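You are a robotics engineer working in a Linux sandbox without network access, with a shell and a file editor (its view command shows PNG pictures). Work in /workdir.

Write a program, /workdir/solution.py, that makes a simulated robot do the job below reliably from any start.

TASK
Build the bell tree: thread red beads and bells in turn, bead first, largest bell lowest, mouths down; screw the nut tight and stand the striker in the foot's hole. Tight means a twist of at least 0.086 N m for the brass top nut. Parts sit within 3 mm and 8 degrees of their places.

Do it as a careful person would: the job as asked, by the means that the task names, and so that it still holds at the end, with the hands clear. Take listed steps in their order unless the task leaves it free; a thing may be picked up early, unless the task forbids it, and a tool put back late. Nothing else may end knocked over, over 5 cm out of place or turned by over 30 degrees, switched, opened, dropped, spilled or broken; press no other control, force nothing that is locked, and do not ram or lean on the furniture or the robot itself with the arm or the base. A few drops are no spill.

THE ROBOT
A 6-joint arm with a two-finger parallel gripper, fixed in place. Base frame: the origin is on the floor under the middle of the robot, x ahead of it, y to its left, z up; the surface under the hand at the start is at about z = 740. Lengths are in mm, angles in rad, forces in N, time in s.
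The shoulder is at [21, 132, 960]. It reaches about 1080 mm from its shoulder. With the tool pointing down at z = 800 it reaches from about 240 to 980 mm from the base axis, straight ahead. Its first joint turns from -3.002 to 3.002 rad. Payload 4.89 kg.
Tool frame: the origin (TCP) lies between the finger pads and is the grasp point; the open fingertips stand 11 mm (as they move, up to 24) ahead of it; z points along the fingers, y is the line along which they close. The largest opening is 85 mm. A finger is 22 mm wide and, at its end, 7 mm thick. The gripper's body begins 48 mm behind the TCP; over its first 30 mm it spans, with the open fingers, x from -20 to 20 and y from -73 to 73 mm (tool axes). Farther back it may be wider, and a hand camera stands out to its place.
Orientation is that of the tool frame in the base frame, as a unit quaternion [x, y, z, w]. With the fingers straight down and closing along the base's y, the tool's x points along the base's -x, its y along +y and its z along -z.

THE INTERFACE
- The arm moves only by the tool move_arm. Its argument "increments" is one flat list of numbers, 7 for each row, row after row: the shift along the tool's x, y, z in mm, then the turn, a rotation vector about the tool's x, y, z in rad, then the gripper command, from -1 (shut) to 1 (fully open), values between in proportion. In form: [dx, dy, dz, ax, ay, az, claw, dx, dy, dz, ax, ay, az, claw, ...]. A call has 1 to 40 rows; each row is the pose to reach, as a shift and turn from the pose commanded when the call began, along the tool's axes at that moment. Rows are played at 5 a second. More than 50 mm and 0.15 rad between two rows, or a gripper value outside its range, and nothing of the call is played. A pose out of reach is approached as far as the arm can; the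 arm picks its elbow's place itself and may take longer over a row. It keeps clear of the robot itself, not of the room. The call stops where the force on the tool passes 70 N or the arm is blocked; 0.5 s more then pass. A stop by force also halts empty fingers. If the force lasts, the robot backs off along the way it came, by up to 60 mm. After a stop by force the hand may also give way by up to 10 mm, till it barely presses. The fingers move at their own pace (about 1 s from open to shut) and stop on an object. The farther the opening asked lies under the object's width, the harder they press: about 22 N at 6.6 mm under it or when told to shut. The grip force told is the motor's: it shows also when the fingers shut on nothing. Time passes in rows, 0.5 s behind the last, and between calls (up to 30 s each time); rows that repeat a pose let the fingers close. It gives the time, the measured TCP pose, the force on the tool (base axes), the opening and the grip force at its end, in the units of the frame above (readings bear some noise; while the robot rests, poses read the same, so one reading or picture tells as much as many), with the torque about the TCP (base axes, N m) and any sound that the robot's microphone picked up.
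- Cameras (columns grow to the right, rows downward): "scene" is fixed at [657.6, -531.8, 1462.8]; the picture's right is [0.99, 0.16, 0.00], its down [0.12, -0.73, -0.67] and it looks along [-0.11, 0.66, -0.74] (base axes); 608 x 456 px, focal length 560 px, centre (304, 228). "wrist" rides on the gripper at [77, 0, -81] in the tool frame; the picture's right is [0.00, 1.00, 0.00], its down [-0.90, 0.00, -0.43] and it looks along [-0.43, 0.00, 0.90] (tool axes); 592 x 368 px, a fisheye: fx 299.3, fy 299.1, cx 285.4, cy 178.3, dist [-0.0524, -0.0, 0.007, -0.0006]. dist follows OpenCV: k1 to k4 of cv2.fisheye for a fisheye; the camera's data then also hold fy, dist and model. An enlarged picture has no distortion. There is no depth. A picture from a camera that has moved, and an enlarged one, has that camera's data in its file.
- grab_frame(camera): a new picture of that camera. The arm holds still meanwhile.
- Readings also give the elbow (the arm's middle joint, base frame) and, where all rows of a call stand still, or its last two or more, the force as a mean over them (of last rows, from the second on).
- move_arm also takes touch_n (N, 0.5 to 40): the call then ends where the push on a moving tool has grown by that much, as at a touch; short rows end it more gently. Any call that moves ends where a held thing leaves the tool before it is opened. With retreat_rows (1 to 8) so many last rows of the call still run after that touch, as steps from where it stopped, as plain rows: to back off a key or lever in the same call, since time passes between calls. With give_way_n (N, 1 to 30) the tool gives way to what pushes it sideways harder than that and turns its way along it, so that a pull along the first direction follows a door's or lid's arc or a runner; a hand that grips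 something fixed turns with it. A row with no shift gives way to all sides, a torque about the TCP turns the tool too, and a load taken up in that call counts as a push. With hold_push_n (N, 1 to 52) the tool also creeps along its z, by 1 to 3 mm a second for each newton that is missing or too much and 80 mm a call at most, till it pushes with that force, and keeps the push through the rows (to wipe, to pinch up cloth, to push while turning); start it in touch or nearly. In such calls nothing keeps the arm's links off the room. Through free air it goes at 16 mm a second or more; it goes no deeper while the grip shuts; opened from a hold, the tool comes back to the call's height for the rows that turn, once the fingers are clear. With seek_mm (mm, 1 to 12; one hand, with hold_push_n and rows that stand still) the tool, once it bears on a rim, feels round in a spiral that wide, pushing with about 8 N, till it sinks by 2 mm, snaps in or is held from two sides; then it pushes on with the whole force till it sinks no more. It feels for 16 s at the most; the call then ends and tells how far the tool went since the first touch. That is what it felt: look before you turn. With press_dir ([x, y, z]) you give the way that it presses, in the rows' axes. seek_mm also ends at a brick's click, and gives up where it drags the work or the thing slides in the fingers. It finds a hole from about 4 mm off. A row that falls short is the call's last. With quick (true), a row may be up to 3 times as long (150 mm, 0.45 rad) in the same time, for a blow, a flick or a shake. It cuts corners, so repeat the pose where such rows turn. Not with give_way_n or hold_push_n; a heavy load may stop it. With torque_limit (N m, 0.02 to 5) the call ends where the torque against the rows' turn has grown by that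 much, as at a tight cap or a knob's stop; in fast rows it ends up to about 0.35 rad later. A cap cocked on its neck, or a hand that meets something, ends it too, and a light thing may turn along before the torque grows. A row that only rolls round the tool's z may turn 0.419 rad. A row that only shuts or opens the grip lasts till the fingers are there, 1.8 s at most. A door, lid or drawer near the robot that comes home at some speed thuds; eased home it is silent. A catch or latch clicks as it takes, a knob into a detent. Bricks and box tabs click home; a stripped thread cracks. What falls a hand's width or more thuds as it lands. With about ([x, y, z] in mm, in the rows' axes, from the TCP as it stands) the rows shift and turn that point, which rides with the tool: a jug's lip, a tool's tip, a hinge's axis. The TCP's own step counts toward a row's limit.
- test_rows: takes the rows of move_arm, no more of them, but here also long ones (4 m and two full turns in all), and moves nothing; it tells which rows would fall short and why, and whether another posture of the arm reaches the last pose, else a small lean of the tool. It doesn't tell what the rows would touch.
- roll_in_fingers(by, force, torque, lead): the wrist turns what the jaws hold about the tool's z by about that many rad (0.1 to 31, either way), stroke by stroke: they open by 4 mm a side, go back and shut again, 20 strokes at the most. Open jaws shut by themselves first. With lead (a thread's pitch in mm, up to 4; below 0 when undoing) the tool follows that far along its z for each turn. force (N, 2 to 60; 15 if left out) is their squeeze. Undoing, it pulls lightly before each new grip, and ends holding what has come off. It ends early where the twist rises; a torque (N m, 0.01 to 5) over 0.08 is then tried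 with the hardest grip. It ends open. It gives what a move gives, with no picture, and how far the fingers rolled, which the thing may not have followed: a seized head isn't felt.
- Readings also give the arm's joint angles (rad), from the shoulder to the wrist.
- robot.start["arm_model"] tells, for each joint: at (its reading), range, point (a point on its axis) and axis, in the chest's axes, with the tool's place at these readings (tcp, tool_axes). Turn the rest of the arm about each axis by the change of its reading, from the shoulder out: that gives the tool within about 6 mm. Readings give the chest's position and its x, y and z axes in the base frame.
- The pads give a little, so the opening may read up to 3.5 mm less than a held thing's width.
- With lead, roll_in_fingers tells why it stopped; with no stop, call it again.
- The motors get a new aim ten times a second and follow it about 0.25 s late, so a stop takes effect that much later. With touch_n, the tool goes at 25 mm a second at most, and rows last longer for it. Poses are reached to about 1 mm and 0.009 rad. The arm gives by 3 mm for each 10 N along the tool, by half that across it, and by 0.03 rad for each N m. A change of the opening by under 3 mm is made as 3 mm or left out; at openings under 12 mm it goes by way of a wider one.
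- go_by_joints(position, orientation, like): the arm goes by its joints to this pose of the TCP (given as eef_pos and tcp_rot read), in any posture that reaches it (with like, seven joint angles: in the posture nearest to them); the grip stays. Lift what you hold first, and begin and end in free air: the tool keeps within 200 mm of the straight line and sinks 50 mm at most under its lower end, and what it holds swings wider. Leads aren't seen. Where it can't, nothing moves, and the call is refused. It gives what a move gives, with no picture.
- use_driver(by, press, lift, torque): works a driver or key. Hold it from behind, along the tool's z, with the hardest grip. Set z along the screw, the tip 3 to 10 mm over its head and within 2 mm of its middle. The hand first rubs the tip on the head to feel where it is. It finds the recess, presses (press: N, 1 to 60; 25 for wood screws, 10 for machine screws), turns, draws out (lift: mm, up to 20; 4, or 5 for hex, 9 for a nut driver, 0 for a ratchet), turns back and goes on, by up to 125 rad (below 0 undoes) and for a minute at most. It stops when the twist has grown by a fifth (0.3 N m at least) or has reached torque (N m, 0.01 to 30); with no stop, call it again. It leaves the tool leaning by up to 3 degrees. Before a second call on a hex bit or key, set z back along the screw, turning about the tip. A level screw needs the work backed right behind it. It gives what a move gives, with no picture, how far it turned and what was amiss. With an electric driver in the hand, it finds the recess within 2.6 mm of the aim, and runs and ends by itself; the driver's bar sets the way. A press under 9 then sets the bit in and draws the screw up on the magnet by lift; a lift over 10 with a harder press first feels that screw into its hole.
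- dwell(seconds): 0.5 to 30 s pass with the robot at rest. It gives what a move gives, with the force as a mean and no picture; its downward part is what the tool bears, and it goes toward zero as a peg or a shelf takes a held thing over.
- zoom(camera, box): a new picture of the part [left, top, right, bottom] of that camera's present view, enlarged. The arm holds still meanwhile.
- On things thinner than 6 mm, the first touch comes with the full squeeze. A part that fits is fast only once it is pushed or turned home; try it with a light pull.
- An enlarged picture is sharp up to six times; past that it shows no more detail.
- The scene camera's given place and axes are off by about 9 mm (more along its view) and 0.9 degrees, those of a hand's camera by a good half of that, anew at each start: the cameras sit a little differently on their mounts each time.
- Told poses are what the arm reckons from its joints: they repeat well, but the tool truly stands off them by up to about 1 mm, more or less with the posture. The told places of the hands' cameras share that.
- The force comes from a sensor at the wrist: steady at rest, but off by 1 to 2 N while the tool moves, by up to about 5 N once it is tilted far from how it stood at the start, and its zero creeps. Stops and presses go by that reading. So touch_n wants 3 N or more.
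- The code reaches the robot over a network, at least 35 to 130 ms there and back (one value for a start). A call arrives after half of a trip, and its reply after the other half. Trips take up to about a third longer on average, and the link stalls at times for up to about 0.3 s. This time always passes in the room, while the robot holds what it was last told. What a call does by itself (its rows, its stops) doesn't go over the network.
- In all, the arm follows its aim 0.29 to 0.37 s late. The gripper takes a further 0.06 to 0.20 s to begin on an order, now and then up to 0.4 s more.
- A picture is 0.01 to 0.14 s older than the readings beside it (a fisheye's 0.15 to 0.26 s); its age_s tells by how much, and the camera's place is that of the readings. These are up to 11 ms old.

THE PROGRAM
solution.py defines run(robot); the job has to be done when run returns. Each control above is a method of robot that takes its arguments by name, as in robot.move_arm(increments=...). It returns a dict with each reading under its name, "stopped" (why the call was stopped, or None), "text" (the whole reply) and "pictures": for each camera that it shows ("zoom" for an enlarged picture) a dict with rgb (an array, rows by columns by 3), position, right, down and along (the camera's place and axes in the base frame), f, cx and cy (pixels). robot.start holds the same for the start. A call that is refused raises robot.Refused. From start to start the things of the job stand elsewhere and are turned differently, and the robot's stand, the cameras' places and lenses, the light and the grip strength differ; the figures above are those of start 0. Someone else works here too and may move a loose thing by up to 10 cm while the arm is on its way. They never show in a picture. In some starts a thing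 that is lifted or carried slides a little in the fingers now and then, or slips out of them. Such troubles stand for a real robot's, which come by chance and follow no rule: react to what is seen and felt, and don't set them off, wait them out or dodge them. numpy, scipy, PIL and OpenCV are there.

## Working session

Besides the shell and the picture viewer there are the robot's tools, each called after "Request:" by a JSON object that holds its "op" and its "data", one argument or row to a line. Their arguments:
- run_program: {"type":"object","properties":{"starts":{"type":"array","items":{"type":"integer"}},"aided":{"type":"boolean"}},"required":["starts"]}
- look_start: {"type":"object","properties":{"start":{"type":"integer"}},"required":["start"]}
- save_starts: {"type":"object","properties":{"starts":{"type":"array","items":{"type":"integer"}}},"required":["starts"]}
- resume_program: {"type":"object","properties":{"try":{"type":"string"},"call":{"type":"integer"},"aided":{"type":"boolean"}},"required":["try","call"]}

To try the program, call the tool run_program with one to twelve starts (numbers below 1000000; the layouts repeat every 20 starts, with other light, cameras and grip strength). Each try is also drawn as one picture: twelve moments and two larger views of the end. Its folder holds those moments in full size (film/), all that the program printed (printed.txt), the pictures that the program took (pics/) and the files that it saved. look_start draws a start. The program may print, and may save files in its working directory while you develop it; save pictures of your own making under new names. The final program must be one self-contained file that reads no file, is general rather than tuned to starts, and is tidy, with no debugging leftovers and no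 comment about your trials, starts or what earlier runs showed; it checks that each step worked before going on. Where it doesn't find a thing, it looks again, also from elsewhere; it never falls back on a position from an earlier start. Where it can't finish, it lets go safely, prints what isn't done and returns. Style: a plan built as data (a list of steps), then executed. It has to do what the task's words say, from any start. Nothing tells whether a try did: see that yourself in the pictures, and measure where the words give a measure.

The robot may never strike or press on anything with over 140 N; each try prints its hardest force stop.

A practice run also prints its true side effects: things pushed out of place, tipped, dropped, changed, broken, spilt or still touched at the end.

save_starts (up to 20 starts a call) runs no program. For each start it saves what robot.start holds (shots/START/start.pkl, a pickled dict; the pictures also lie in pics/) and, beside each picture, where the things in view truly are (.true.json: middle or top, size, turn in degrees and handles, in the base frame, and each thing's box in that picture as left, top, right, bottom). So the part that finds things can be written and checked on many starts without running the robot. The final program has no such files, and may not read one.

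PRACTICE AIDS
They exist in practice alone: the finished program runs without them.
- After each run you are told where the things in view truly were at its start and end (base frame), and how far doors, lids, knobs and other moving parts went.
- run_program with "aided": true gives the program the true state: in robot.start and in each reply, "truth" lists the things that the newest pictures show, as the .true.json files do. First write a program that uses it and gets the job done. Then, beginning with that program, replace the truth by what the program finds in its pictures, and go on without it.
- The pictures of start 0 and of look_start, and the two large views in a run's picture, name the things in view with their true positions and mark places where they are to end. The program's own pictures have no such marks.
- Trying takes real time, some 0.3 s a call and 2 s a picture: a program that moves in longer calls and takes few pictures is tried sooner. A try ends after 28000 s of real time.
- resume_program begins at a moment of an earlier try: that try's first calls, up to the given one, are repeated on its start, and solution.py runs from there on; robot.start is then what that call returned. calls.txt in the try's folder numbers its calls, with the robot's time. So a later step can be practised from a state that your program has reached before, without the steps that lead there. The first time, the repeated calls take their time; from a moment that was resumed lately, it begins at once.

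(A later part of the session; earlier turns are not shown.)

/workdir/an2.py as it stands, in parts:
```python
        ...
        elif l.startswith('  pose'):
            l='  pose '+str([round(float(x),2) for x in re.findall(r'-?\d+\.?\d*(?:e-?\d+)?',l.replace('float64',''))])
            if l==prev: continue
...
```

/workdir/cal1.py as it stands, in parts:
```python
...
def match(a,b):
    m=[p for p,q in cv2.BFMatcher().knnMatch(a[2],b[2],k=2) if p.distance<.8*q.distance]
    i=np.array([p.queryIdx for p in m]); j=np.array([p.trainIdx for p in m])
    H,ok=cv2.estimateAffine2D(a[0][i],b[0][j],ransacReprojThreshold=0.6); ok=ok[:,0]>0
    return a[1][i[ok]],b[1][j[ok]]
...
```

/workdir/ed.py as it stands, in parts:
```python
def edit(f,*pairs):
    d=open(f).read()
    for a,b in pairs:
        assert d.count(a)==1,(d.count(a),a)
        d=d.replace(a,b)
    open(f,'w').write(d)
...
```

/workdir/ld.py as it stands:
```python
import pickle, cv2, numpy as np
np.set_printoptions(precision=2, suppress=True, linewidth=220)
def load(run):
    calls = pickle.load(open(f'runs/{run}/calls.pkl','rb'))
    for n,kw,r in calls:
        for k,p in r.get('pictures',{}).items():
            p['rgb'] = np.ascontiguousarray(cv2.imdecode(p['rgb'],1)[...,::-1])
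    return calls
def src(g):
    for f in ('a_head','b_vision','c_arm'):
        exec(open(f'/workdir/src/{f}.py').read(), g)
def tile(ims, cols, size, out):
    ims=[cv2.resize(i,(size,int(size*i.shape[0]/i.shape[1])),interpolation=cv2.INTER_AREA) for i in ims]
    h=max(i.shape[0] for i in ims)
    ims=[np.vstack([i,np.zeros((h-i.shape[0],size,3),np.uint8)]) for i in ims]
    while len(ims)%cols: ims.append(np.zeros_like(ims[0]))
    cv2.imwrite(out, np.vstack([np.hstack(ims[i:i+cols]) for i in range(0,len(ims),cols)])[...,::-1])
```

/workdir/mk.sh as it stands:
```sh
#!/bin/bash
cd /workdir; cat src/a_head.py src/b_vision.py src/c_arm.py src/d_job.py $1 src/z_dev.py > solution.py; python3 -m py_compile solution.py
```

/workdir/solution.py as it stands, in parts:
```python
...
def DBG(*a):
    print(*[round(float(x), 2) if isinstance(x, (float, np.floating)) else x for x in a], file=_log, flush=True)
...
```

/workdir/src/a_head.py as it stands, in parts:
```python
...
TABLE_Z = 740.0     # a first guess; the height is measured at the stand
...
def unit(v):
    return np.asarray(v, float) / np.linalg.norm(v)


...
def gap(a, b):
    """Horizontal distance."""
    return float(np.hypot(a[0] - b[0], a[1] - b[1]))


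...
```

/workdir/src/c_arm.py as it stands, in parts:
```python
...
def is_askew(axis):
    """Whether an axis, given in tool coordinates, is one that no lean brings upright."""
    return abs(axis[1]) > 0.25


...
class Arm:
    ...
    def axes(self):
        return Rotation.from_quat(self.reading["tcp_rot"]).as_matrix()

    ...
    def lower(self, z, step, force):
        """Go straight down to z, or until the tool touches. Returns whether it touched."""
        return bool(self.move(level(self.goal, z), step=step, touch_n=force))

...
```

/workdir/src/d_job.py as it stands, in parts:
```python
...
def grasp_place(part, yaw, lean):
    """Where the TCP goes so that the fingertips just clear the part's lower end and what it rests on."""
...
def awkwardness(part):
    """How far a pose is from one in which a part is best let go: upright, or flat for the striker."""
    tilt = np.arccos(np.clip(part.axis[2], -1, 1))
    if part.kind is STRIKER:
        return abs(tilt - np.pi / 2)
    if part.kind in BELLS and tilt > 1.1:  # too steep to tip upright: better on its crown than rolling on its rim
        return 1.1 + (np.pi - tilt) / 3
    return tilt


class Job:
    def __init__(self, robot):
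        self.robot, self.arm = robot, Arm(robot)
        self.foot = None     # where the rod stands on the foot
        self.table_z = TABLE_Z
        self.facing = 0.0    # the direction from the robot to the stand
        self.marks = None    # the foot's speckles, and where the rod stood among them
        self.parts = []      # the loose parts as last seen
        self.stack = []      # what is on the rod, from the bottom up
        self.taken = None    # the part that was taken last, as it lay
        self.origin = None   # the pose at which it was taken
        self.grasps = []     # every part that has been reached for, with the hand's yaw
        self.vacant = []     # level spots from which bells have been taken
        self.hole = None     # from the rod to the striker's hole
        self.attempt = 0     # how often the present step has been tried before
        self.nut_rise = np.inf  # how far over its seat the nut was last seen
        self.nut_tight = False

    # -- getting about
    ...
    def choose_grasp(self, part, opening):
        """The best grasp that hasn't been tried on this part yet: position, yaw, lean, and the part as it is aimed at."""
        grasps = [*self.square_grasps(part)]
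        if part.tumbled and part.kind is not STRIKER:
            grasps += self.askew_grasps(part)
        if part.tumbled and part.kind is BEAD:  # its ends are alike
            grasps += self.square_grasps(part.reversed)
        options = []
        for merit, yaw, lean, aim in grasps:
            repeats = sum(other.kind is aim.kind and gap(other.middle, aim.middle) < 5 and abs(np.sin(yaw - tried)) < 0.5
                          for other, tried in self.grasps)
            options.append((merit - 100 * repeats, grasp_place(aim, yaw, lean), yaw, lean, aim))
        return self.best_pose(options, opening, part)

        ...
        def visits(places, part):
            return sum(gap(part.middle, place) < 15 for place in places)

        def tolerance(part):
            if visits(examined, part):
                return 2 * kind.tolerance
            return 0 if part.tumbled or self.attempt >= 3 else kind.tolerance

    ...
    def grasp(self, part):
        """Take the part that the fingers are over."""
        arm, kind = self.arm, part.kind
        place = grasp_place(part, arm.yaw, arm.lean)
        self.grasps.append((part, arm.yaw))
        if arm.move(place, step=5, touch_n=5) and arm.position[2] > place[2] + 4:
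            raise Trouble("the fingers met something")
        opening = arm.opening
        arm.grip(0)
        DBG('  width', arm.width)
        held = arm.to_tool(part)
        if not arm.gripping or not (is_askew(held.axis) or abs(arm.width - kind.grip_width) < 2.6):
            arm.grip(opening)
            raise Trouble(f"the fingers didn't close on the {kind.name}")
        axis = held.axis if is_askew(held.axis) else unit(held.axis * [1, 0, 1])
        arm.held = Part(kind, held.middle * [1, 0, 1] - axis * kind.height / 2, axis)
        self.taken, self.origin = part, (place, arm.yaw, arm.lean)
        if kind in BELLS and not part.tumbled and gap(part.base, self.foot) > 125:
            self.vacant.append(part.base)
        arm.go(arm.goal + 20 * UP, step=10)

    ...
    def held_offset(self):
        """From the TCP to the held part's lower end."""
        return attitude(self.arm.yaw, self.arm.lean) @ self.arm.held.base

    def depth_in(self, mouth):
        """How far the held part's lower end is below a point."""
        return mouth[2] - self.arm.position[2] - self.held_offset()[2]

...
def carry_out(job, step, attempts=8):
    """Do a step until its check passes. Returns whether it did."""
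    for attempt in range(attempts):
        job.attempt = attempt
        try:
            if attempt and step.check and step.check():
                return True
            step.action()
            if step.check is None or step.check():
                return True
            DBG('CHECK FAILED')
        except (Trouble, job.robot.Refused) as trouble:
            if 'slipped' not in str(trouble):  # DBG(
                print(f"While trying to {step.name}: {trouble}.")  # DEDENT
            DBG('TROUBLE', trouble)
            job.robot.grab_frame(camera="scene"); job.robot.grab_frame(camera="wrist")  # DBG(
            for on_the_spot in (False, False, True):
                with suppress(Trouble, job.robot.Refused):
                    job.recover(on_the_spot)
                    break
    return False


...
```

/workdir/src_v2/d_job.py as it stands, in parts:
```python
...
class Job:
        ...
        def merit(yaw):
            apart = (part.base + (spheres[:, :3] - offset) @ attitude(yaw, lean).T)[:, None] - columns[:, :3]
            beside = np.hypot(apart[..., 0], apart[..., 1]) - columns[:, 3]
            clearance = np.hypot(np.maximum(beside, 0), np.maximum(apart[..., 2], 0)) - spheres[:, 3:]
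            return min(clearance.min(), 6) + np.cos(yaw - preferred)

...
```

View /workdir/m.png

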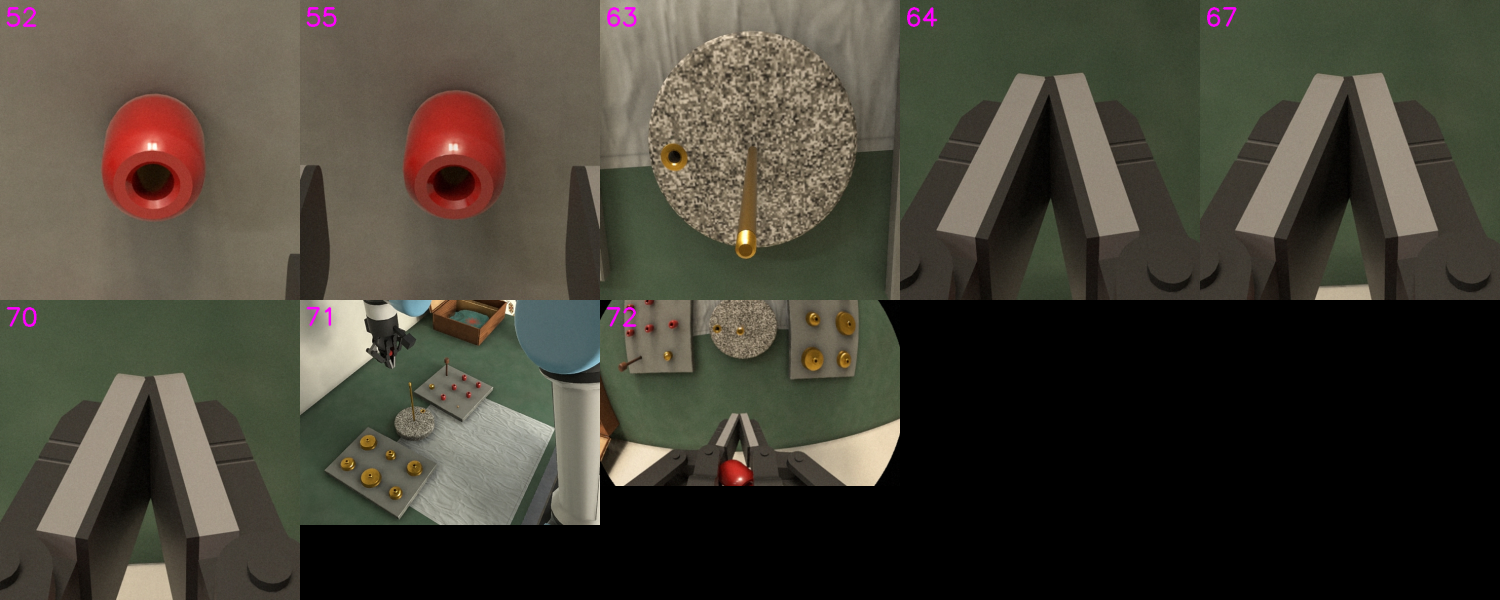

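```bash
cd /workdir && cat ed.py && cat > e13.py <<'EOF'
from ed import *
p='src/d_job.py'
s=open(p).read()
def rep(a,b):
    global s
    assert s.count(a)==1,(s.count(a),a)
    s=s.replace(a,b)
rep("        return 1.1 + (np.pi - tilt) / 3\n","        return 2.5 + (np.pi - tilt) / 3\n")
rep("""            repeats = sum(other.kind is aim.kind and gap(other.middle, aim.middle) < 5 and abs(np.sin(yaw - tried)) < 0.5
                          for other, tried in self.grasps)
            options.append((merit - 100 * repeats, grasp_place(aim, yaw, lean), yaw, lean, aim))
""","""            sameness = sum(np.cos(yaw - tried) ** 6 for other, tried in self.failed_grasps
                           if other.kind is aim.kind and gap(other.middle, aim.middle) < 12)
            options.append((merit - 120 * sameness, grasp_place(aim, yaw, lean), yaw, lean, aim))
""")
rep('''"""The best grasp that hasn't been tried on this part yet: position, yaw, lean, and the part as it is aimed at."""''',
    '''"""The best grasp that is unlike those that have failed: position, yaw, lean, and the part as it is aimed at."""''')
rep("        self.grasps = []     # every part that has been reached for, with the hand's yaw\n",
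    "        self.failed_grasps = []  # the parts that were reached for in vain, with the hand's yaw\n")
rep("        self.grasps.append((part, arm.yaw))\n","        self.failed_grasps.append((part, arm.yaw))\n")
rep("        axis = held.axis if is_askew(held.axis) else unit(held.axis * [1, 0, 1])\n",
    "        self.failed_grasps.pop()\n        axis = held.axis if is_askew(held.axis) else unit(held.axis * [1, 0, 1])\n")
open(p,'w').write(s)
EOF
python3 e13.py && ./mk.sh src/y_slip.py; for r in 63 74; do python3 an2.py 025_start$r | cut -c1-170 | awk '/INJECT nut/{f=1} /striker/{f=0} f' | head -48; done
```

```text
def edit(f,*pairs):
    d=open(f).read()
    for a,b in pairs:
        assert d.count(a)==1,(d.count(a),a)
        d=d.replace(a,b)
    open(f,'w').write(d)
def between(f,a,b):
    d=open(f).read(); i=d.index(a); return d[i:d.index(b,i)]
574 INJECT nut
575 #575 move_ 737.8 [677.2, -2.2, 969.0] F [0.4, -1.3, 0.4]  heard: thud
575     TRUE new brass top nut [818.  23. 750.] tilt 90
575 grip doubtful 31.4 0.0
576     TRUE new brass top nut [814.  13. 750.] tilt 90
576 TROUBLE the nut slipped out of the fingers
587   pose [-0.6, 0.0, 6.0, 21.83]
591 not there nut 115
606 examined nut 4 (([815.42,  13.  , 749.09]), ([-0.91,  0.41, -0.03]), (739.414988009035), 0.33693242268655305)
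606   pose [-0.42, 0.6, 6.0, -1.98]
612 #612 move_ 788.9 [800.7, 20.2, 769.5] F [-0.1, 0.9, 0.4]  stopped in row 3: the held thing left the tool
612     TRUE new brass top nut [833.   2. 750.] tilt 90
613 TROUBLE the fingers didn't close on the nut
635 examined nut 4 (([834.29,   2.03, 749.18]), ([-0.83,  0.55, -0.04]), (739.4907428341834), 0.32308812081381105)
647 examined nut 4 (([834.23,   2.  , 748.92]), ([-0.84,  0.54, -0.01]), (739.2789175177543), 0.34510865663961643)
647   pose [-0.56, 0.3, 1.94, -8.34]
652 setting upright -1.28 [ 0.96 -0.   -0.28]
652   pose [-0.2, -1.1, 6.0, 2.35]
652 set down [662.27 159.9  782.81] [641.1  164.27 758.08] -1.1
659 #659 move_ 855.9 [662.3, 159.9, 780.9] F [0.6, -3.8, 0.5]  stopped in row 18: touch
659     TRUE new brass top nut [631. 168. 767.] tilt 0
659 grip doubtful 0.0 22.2
660 TROUBLE the nut slipped out of the fingers
684 examined nut 4 (([633.44, 167.6 , 767.  ]), ([ 0.01, -0.  ,  1.  ]), (757.9102847409927), 0.09662318638850267)
684   pose [0.0, 0.0, 6.0, 22.0]
705 #705 move_ 907.9 [678.4, -1.9, 960.1] F [0.7, -0.6, 0.4]  stopped in row 13: touch
706     TRUE new brass top nut [676.  -2. 941.] tilt 0
706   roll 22.02 ['chest axes: [[1.0, 0.0, 0.0], [0.0, 1.0, 0.0], [0.0, 0.0, 1.0]]', 'fingers rolled: 6.301', 'strokes: 4']
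708     TRUE new brass top nut [676.  -2. 938.] tilt 0
708   roll 12.22 ['chest axes: [[1.0, 0.0, 0.0], [0.0, 1.0, 0.0], [0.0, 0.0, 1.0]]', 'fingers rolled: 18.5', 'strokes: 7']
710   roll 13.82 ['fingers rolled: 12.933', 'strokes: 7', 'stopped: the twist at the wrist rose to the torque asked for']
711   roll 13.72 ['fingers rolled: 0.0', 'strokes: 2', 'stopped: the twist at the wrist rose to the torque asked for']
715   ok seated nut ((1.1081700723468657), 0.09319525688609101)
499 INJECT nut
500 #500 move_ 606.8 [721.4, 99.8, 984.8] F [0.6, -0.1, -0.5]  heard: thud
500     TRUE new brass top nut [ 971. -378.  750.] tilt 90
500 grip doubtful 30.8 0.0
501     TRUE new brass top nut [ 968. -374.  750.] tilt 90
501 TROUBLE the nut slipped out of the fingers
511   pose [-0.6, 0.0, 6.0, 21.83]
515 not there nut 115
543     TRUE new folded teal t-shirt [ 879. -509.  754.] tilt 0
555 examined nut 4 (([ 969.5 , -376.06,  748.05]), ([-0.77, -0.63, -0.02]), (738.3877118616787), 0.23904656895813461)
555   pose [-0.9, 0.6, 6.0, -78.26]
561 setting upright -1.15 [ 0.12 -0.99 -0.05]
561   pose [0.0, -0.1, 6.0, -8.79]
561 set down [725.38 343.83 787.45] [720.5  343.13 757.68] -0.1
568 #568 move_ 695.6 [725.4, 343.6, 789.9] F [0.9, 0.2, 0.5]  stopped in row 16: touch
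569     TRUE new brass top nut [723. 344. 768.] tilt 90
569   pose [0.0, 0.0, 6.0, 22.0]
576 not it nut [725.59 344.86 757.68] 0.62
589 examined nut 4 (([724.84, 342.43, 767.21]), ([ 0.14, -0.99,  0.01]), (757.4818665258083), 0.26068923720153)
589   pose [-1.57, -0.7, 6.0, -0.85]
594     TRUE new brass top nut [724. 353. 767.] tilt 90
595 TROUBLE the fingers didn't close on the nut
617 examined nut 4 (([725.07, 351.22, 766.71]), ([ 0.22, -0.97, -0.  ]), (757.1060635858051), 0.28251301838198273)
617   pose [1.65, 0.5, 6.0, -2.58]
624 setting upright -1.07 [ 0.88  0.   -0.48]
624   pose [1.3, -1.07, 6.0, 4.79]
624 set down [635.39 366.68 780.16] [632.8  346.51 757.68] -1.07
630 #630 move_ 802.8 [635.5, 365.9, 782.2] F [0.6, 3.2, -0.4]  stopped in row 16: touch
631     TRUE new brass top nut [633. 345. 767.] tilt 0
631   pose [0.0, 0.0, 6.0, 22.0]
653 #653 move_ 834.4 [692.5, 96.5, 959.0] F [1.8, -0.4, -0.5]  stopped in row 13: touch
654     TRUE new brass top nut [691.  97. 941.] tilt 0
654   roll 21.62 ['chest axes: [[1.0, 0.0, 0.0], [0.0, 1.0, 0.0], [0.0, 0.0, 1.0]]', 'fingers rolled: 6.301', 'strokes: 4']
656     TRUE new brass top nut [691.  97. 938.] tilt 0
656   roll 11.42 ['chest axes: [[1.0, 0.0, 0.0], [0.0, 1.0, 0.0], [0.0, 0.0, 1.0]]', 'fingers rolled: 18.5', 'strokes: 7']
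658   roll 13.02 ['fingers rolled: 12.933', 'strokes: 7', 'stopped: the twist at the wrist rose to the torque asked for']
659   roll 13.02 ['fingers rolled: 0.0', 'strokes: 2', 'stopped: the twist at the wrist rose to the torque asked for']
663   ok seated nut ((1.3991185526682557), 0.09384531003587025)
```

```bash
cd /workdir && for r in 63 64 66 69 73 74; do awk '/===== stand the striker/{f=1} f' runs/025_start$r/dbg.txt | grep -E '^  held|^striker|TROUBLE|TRUE new wooden' | cut -c1-120 | tail -6; echo; done; grep -h '^  held (' runs/025_*/dbg.txt | sed -E 's/.*\), ([0-9.e-]+)\)/\1/' | sort -g | tail -8
```

```text
    TRUE new wooden striker [ 782. -331.  747.] tilt 86
TROUBLE the striker slipped out of the fingers
striker None
  held (array([42.53, -2.01, 90.99]), 0.07207756821738229)
    TRUE new wooden striker [676. -52. 794.] tilt 0
striker (array([-1.19,  0.12,  0.  ]), 0.03224972776982372)

    TRUE new wooden striker [632. -41. 765.] tilt 86
TROUBLE the striker slipped out of the fingers
striker None
  held (array([58.26, -0.36, 79.59]), 0.13865408121911119)
    TRUE new wooden striker [640.  63. 794.] tilt 0
striker (array([-1.39,  0.36,  0.  ]), 0.027578117242184324)

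striker bears 0.6
  held (array([53.94,  2.13, 82.6 ]), 0.19077020459818303)
striker bears -1.92
  held (array([53.54,  1.83, 85.42]), 0.18461042430214666)
    TRUE new wooden striker [708.   8. 794.] tilt 0
striker (array([-1.22,  0.23,  0.  ]), 0.034845713647401)

TROUBLE the striker slipped out of the fingers
striker None
  held (array([25.15,  1.94, 97.44]), 0.026813918254467006)
    TRUE new wooden striker [769. -46. 794.] tilt 0
striker (array([-0.82,  0.49,  0.  ]), 0.035042376051896515)

TROUBLE the striker slipped out of the fingers
striker None
    TRUE new wooden striker [590. 212. 765.] tilt 86
  held (array([49.9 ,  0.41, 87.25]), 0.08566068858037978)
    TRUE new wooden striker [649.  15. 794.] tilt 0
striker (array([-1.54,  0.27,  0.  ]), 0.029225993714348596)

  held (array([25.18, -0.33, 98.25]), 0.1858078764233229)
striker bears 0.09
  held (array([25.28, -0.03, 98.1 ]), 0.14464973049178254)
    TRUE new wooden striker [694.  47. 794.] tilt 0
striker (array([-0.95,  0.62,  0.  ]), 0.03609270921781642)

0.30567880948005555
0.33035879896823894
0.6373971951743365
0.654530837232297
0.6607668314434167
0.663918004635338
0.676114370115807
0.7020105340724562
```

```bash
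cd /workdir && awk '/===== stand the striker/{f=1} f' runs/025_start74/dbg.txt | cut -c1-170 | sed -n '1,200p' | awk '/width/{f=1} f' | head -60; grep -c "striker bears" runs/02[2-4]_*/dbg.txt | grep -v ':0'
```

```text
  width 17.6
      #679 move_ 1033.2 [754.3, -152.5, 864.0] F [-0.3, -0.3, -1.5] Mz 0.0 w 17.6 26.8  
    TRUE held wooden striker [ 10.92   0.66 100.09] tilt 0
  pose (np.float64(1.5), 0.29818810951298624, np.float64(6.0), np.float64(6.999972513863508))
      #680 move_ 1034.5 [754.2, -152.5, 951.3] F [-0.7, -0.5, -1.6] Mz 0.0 w 17.6 27.5  
    TRUE held wooden striker [ 11.01   0.76 100.39] tilt 0
      #681 move_ 1037.8 [700.1, -39.7, 951.0] F [0.4, -1.6, -0.8] Mz 0.0 w 17.6 26.2  
    TRUE held wooden striker [11.3  -0.19 99.99] tilt 0
      #682 move_ 1039.0 [700.3, -39.3, 896.3] F [0.3, -1.2, -0.1] Mz -0.01 w 17.6 26.9  
    TRUE held wooden striker [11.1   0.1  99.29] tilt 0
      #683 dwell 1040.0 [700.2, -39.3, 896.4] F [0.2, -1.5, -0.2] Mz -0.01 w 17.6 26.8 {'seconds': 0.5} 
    TRUE held wooden striker [11.05 -0.08 99.4 ] tilt 0
      #684 zoom
    TRUE held wooden striker [11.05 -0.08 99.4 ] tilt 0
  held (array([25.18, -0.33, 98.25]), 0.1858078764233229)
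      #685 zoom
    TRUE held wooden striker [11.05 -0.08 99.4 ] tilt 0
track [ 0.16 -0.39  0.  ] 231
      #686 move_ 1042.7 [694.5, 39.5, 887.0] F [0.3, -1.3, -0.8] Mz -0.02 w 17.6 26.6  
    TRUE held wooden striker [ 11.03   0.2  100.04] tilt 0
      #687 move_ 1045.6 [694.7, 39.2, 866.9] F [0.1, -0.7, 0.2] Mz 0.0 w 17.6 27.5 {'touch_n': 5} !! stopped in row 11: the force on the tool changed by as much as was as
    TRUE held wooden striker [ 10.7    0.38 100.03] tilt 0
striker bears 0.09
      #688 move_ 1046.5 [695.0, 39.3, 896.9] F [0.2, -1.3, -0.5] Mz -0.03 w 17.6 27.3  
    TRUE held wooden striker [11.36 -0.34 99.88] tilt 0
      #689 move_ 1047.8 [700.2, -40.0, 896.6] F [0.2, -1.0, -0.5] Mz -0.02 w 17.6 26.8  
    TRUE held wooden striker [10.76 -0.12 99.73] tilt 0
      #690 dwell 1048.8 [700.2, -40.0, 896.6] F [0.4, -1.0, -0.6] Mz -0.01 w 17.6 27.1 {'seconds': 0.5} 
    TRUE held wooden striker [10.76 -0.12 99.73] tilt 0
      #691 zoom
    TRUE held wooden striker [10.76 -0.12 99.73] tilt 0
  held (array([25.28, -0.03, 98.1 ]), 0.14464973049178254)
      #692 zoom
    TRUE held wooden striker [10.76 -0.12 99.73] tilt 0
track [-0.29 -0.11  0.  ] 234
      #693 move_ 1050.5 [694.9, 40.4, 886.5] F [0.3, -1.2, -0.4] Mz 0.0 w 17.6 26.6  
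    TRUE held wooden striker [11.13 -0.39 99.51] tilt 0
      #694 move_ 1053.3 [694.2, 40.1, 865.8] F [0.2, -0.9, -0.6] Mz -0.02 w 17.6 26.4 {'touch_n': 5} !! stopped in row 11: the force on the tool changed by as much as was
    TRUE held wooden striker [  9.96  -0.18 100.19] tilt 1
      #695 move_ 1056.5 [694.3, 40.1, 846.7] F [-0.1, -0.9, 0.8] Mz 0.01 w 17.6 27.1 {'touch_n': 6} !! stopped in row 13: the force on the tool changed by as much as was 
    TRUE held wooden striker [  9.99  -0.14 100.08] tilt 1
  ok fed 20.18
      #696 move_ 1058.3 [694.2, 40.2, 846.7] F [0.4, -1.4, 0.0] Mz 0.03 w 33.1 0.1  
    TRUE new wooden striker [694.  47. 794.] tilt 0
      #697 move_ 1059.8 [695.4, 26.3, 894.5] F [0.0, -1.0, -0.6] Mz -0.04 w 33.1 0.1  
      #698 move_ 1061.1 [695.6, 26.1, 984.7] F [0.4, -1.7, -0.6] Mz -0.02 w 33.1 0.1  
      #699 move_ 1064.5 [631.7, 86.7, 984.6] F [0.5, -0.2, -0.6] Mz -0.01 w 85.0 0.1  
      #700 dwell 1065.6 [631.8, 86.7, 984.7] F [0.8, -0.5, -0.7] Mz -0.01 w 85.0 0.2 {'seconds': 0.5} 
      #701 zoom
track [0.21 0.49 0.  ] 560
      #702 zoom
striker (array([-0.95,  0.62,  0.  ]), 0.03609270921781642)
runs/024_start65/dbg.txt:1
runs/024_start71/dbg.txt:1
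```

```bash
cd /workdir && cat > an4.py <<'EOF'
import sys,re,glob,numpy as np
from ld import *
from scipy.spatial.transform import Rotation
for d in sorted(glob.glob('runs/02[2-5]_*')):
    L=open(d+'/dbg.txt').read().split('\n')
    hole=None;fin=None;rows=[]
    on=False;lastheld=None;lastpos=None
    for l in L:
        if l.startswith('===== stand the str'): on=True
        if not on: continue
        nums=lambda t:[float(x) for x in re.search(r'\[([^\]]*)\]',t).group(1).replace(',',' ').split()]
        if l.startswith('hole'): hole=nums(l); rest=l.split(']')[1]
        if 'TRUE new wooden' in l: fin=nums(l)
        if l.startswith('  pose') : pose=re.findall(r'-?\d+\.?\d*(?:e-?\d+)?',l.replace('float64',''))[:2]
        m=re.match(r"\s+#(\d+) move_ \S+ \[([^\]]*)\].*touch_n': (\d)",l)
        if m and hole and m.group(3) in '56' and abs(float(m.group(2).split(',')[0])-hole[0])<40 and abs(float(m.group(2).split(',')[1])-hole[1])<40: rows.append((m.group(1),m.group(2),'T' if '!!' in l else ''))
    if hole and fin: print(d[5:], np.round(np.array(hole[:2])-fin[:2],1), rest, [round(float(p),2) for p in pose], ' | '.join(r[1].split(',')[2]+r[2] for r in rows))
EOF
python3 an4.py
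```

```text
022_start40 [0.3 0.3]  0.48 50.14 [1.4, 0.3]  860.2 |  846.3T
022_start41 [ 0.7 -0.4]  0.47 50.23 [1.4, 0.3]  865.6T |  845.8T
022_start42 [-2.6 -1.3]  0.5 50.13 [1.5, 0.3]  865.3T |  847.5T
022_start43 [ 0.9 -1.1]  0.52 50.49 [1.6, 0.3]  860.6 |  845.8T
022_start44 [-0.9 -2.4]  0.4 49.73 [1.5, 0.3]  861.1 |  847.2T
022_start45 [-1.4  0.7]  0.43 50.15 [1.5, 0.3]  861.1 |  847.3T
022_start47 [-0.3  0.8]  0.4 50.31 [1.8, 0.3]  859.5 |  845.8T
022_start48 [ 0.9 -1.6]  0.45 50.36 [1.5, 0.3]  863.8T |  845.6T
022_start49 [0.6 0.6]  0.46 50.42 [1.7, 0.3]  861.5 |  847.4T
022_start50 [ 0.8 -2. ]  0.39 50.12 [1.7, 0.3]  865.6T |  865.6T |  865.3T |  845.8T
022_start51 [-0.8  1.2]  0.39 50.47 [1.7, 0.3]  860.9 |  847.2T
023_start46 [-1.   0.1]  0.4 49.69 [1.6, 0.3]  860.7 |  846.6T
023_start52 [-1.8  1.1]  0.5 50.21 [1.7, 0.31]  861.2 |  846.9T
023_start53 [-1.1 -0.6]  0.43 49.96 [1.5, 0.3]  860.6 |  846.4T
023_start54 [-0.6 -0.7]  0.44 50.04 [1.5, 0.3]  865.6T |  864.7T |  846.9T
023_start55 [-0.6  0.8]  0.46 50.32 [1.7, 0.3]  859.6 |  845.4T
023_start56 [ 2.  -2.1]  0.41 50.15 [1.5, 0.3]  860.7 |  846.2T
023_start57 [-0.8 -0.4]  0.38 49.78 [1.4, 0.3]  861.3 |  847.1T
023_start58 [0.9 1.9]  0.44 50.14 [1.7, 0.3]  861.2 |  846.3T
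023_start59 [-0.6 -0.5]  0.48 50.28 [1.6, 0.3]  861.7 |  847.4T
023_start60 [ 0.8 -0.6]  0.47 50.06 [1.4, 0.3]  866.2T |  847.1T
023_start61 [1.2 0.8]  0.41 49.99 [1.4, 0.3]  864.6T |  846.4T
023_start62 [-0.5  0.5]  0.51 50.27 [1.5, 0.3]  864.7T |  846.9T
024_start65 [0.5 1.4]  0.41 50.35 [1.5, 0.3]  865.9T |  863.9T |  845.8T
024_start66 [-161.2  303.4]  0.46 50.18 [-0.79, -0.5] 
024_start67 [1.4 0.8]  0.4 50.28 [1.8, 0.3]  860.9 |  845.6T
024_start68 [-0.8 -1.5]  0.45 50.14 [1.5, 0.3]  864.3T |  846.7T
024_start71 [ 1. -1.]  0.42 50.28 [1.7, 0.3]  866.3T |  860.8 |  847.0T
024_start72 [-0.6 -1.2]  0.45 50.1 [1.7, 0.79]  854.4 |  840.4T
025_start63 [ 1.6 -0.2]  0.41 50.45 [1.6, 0.58]  859.9 |  845.3T
025_start64 [-0.5 -1.1]  0.4 50.08 [1.5, 0.78]  857.5 |  843.7T
025_start66 [-1.2 -2. ]  0.45 50.37 [1.6, 0.7]  863.7T |  865.6T |  859.9 |  845.9T
025_start69 [-1.4 -0.4]  0.45 50.31 [1.7, 0.3]  864.2T |  846.7T
025_start73 [0.4 1.7]  0.4 49.94 [1.5, 0.71]  862.7T |  844.2T
025_start74 [ 0.5 -1.5]  0.49 50.17 [1.5, 0.3]  866.9T |  865.8T |  846.7T
```

```bash
cd /workdir && cat > e14.py <<'EOF'
from ed import *
edit('src/d_job.py',
("""            if 'slipped' not in str(trouble):  # DBG(
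                print(f"While trying to {step.name}: {trouble}.")  # DEDENT
""","""            print(f"While trying to {step.name}: {trouble}.")
"""),
("        except (Trouble, job.robot.Refused) as trouble:\n","        except troubles as trouble:\n"),
("                with suppress(Trouble, job.robot.Refused):\n","                with suppress(*troubles):\n"),
('''    """Do a step until its check passes. Returns whether it did."""
''','''    """Do a step until its check passes. Returns whether it did."""
    troubles = Trouble, job.robot.Refused, ValueError, cv2.error  # the last two come from pictures that fit no model
'''),
)
EOF
python3 e14.py
cat > final.sh <<'EOF'
#!/bin/bash
cd /workdir; cat src/a_head.py src/b_vision.py src/c_arm.py src/d_job.py | grep -v 'DBG(' > solution.py; python3 -m py_compile solution.py && wc -l solution.py
EOF
chmod +x final.sh; ./final.sh
cat > lint.py <<'EOF'
import ast,re,collections
s=open('solution.py').read(); t=ast.parse(s)
words=collections.Counter(re.findall(r'[A-Za-z_]\w*',s))
defs=set()
for n in ast.walk(t):
    if isinstance(n,(ast.FunctionDef,ast.ClassDef)): defs.add(n.name)
    if isinstance(n,ast.Name) and isinstance(n.ctx,ast.Store): defs.add(n.id)
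    if isinstance(n,ast.Attribute) and isinstance(n.ctx,ast.Store): defs.add(n.attr)
    if isinstance(n,ast.alias): defs.add(n.asname or n.name)
print('once:',[d for d in defs if words[d]<2])
for f in ast.walk(t):
    if isinstance(f,ast.FunctionDef):
        st={n.id for n in ast.walk(f) if isinstance(n,ast.Name) and isinstance(n.ctx,ast.Store)}|{a.arg for a in f.args.args}
        ld={n.id for n in ast.walk(f) if isinstance(n,ast.Name) and isinstance(n.ctx,ast.Load)}
        if st-ld-{'_','self'}: print(f.name,st-ld-{'_','self'})
attrs_st={n.attr for n in ast.walk(t) if isinstance(n,ast.Attribute) and isinstance(n.ctx,ast.Store)}
attrs_ld={n.attr for n in ast.walk(t) if isinstance(n,ast.Attribute) and isinstance(n.ctx,ast.Load)}
print('attrs never read',attrs_st-attrs_ld)
print('long',[(i+1,len(l)) for i,l in enumerate(s.split('\n')) if len(l)>125])
EOF
python3 lint.py; grep -n -i -E 'truth|debug|open\(|pickle|start ?[0-9]' solution.py
```

```text
1348 solution.py
once: []
attrs never read set()
long [(419, 127), (535, 130), (751, 128), (1040, 128), (1042, 133), (1285, 128)]
```

```bash
cd /workdir && for n in 419 535 751 1040 1042 1285; do sed -n "$((n-1)),$((n+1))p" solution.py; echo --; done; awk 'length>120{c++} END{print c}' solution.py
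```

```text
        shifts = np.array([np.zeros(2)] + [d.mean(0) for d in apart])
        return np.concatenate([(shifts - shifts.mean(0)).ravel(), *[(d - d.mean(0)).ravel() * 0.4 for d in apart], x[:3] / 50])

--
        stretch = np.linalg.norm(end - self.shoulder)
        sideways = axes[:, 2] @ unit(middle - end)  # far to the right the hand meets the forearm; far to the left the wrist locks
        return max(abs(stretch - np.clip(stretch, *ARM_REACH)), BASE_BERTH - gap(position, self.shoulder),
--
    def best_pose(self, options, opening, part):
        """Of (merit, position, yaw, lean, ...), the best that is in reach and clear of all but this part; without its merit."""
        others = [other for other in self.parts + self.stack if gap(other.middle, part.middle) > 12]
--
        while len(approached) < 12:
            alike = [part for part in self.parts if part.kind.colour == kind.colour and abs(part.kind.radius - kind.radius) < 9]
            alike.sort(key=lambda part: (part.kind is not kind, gap(part.base, self.foot)))
--
            alike.sort(key=lambda part: (part.kind is not kind, gap(part.base, self.foot)))
            likely = [part for part in alike if part.kind is kind and part.misfit < tolerance(part) and visits(approached, part) < 3]
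            doubtful = [part for part in alike if part.misfit >= tolerance(part) and not visits(examined, part)]
--
            arm.go(hole - self.held_offset() + 20 * UP)
            if not arm.lower(hole[2] - self.held_offset()[2] - 6, step=2.5, force=5) or self.depth_in(hole) > 1 or attempt == 2:
                break
--
19
```

```bash
cd /workdir && cat > e15.py <<'EOF'
from ed import *
edit('src/b_vision.py',
("""        return np.concatenate([(shifts - shifts.mean(0)).ravel(), *[(d - d.mean(0)).ravel() * 0.4 for d in apart], x[:3] / 50])
""","""        scatter = np.concatenate([d - d.mean(0) for d in apart])
        return np.concatenate([(shifts - shifts.mean(0)).ravel(), 0.4 * scatter.ravel(), x[:3] / 50])
"""))
edit('src/c_arm.py',
("""        sideways = axes[:, 2] @ unit(middle - end)  # far to the right the hand meets the forearm; far to the left the wrist locks
""","""        # Pointing far to the right, the hand meets the forearm; far to the left, the wrist locks.
        sideways = axes[:, 2] @ unit(middle - end)
"""))
edit('src/d_job.py',
('''"""Of (merit, position, yaw, lean, ...), the best that is in reach and clear of all but this part; without its merit."""''',
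 '''"""Of (merit, position, yaw, lean, ...), the rest of the best that is in reach and clear of all but this part."""'''),
("""            alike = [part for part in self.parts if part.kind.colour == kind.colour and abs(part.kind.radius - kind.radius) < 9]
""","""            alike = [part for part in self.parts
                     if part.kind.colour == kind.colour and abs(part.kind.radius - kind.radius) < 9]
"""),
("""            likely = [part for part in alike if part.kind is kind and part.misfit < tolerance(part) and visits(approached, part) < 3]
""","""            likely = [part for part in alike
                      if part.kind is kind and part.misfit < tolerance(part) and visits(approached, part) < 3]
"""),
("""            if not arm.lower(hole[2] - self.held_offset()[2] - 6, step=2.5, force=5) or self.depth_in(hole) > 1 or attempt == 2:
""","""            touched = arm.lower(hole[2] - self.held_offset()[2] - 6, step=2.5, force=5)
            if not touched or self.depth_in(hole) > 1 or attempt == 2:
"""),
("""        self.foot = None     # where the rod stands on the foot
        self.table_z = TABLE_Z
        self.facing = 0.0    # the direction from the robot to the stand
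        self.marks = None    # the foot's speckles, and where the rod stood among them
        self.parts = []      # the loose parts as last seen
        self.stack = []      # what is on the rod, from the bottom up
        self.taken = None    # the part that was taken last, as it lay
        self.origin = None   # the pose at which it was taken
        self.failed_grasps = []  # the parts that were reached for in vain, with the hand's yaw
        self.vacant = []     # level spots from which bells have been taken
        self.hole = None     # from the rod to the striker's hole
        self.attempt = 0     # how often the present step has been tried before
        self.nut_rise = np.inf  # how far over its seat the nut was last seen
""","""        self.table_z = TABLE_Z
        self.foot = None         # where the rod stands on the foot
        self.facing = 0.0        # the direction from the robot to the stand
        self.marks = None        # the foot's speckles, and where the rod stood among them
        self.parts = []          # the loose parts as last seen
        self.stack = []          # what is on the rod, from the bottom up
        self.taken = None        # the part that was taken last, as it lay
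        self.origin = None       # the pose at which it was taken
        self.failed_grasps = []  # the parts that were reached for in vain, with the hand's yaw
        self.vacant = []         # level spots from which bells have been taken
        self.hole = None         # from the rod to the striker's hole
        self.attempt = 0         # how often the present step has been tried before
        self.nut_rise = np.inf   # how far over its seat the nut was last seen
"""))
EOF
python3 e15.py && ./mk.sh src/y_slip.py
```

```text
(no output)
```

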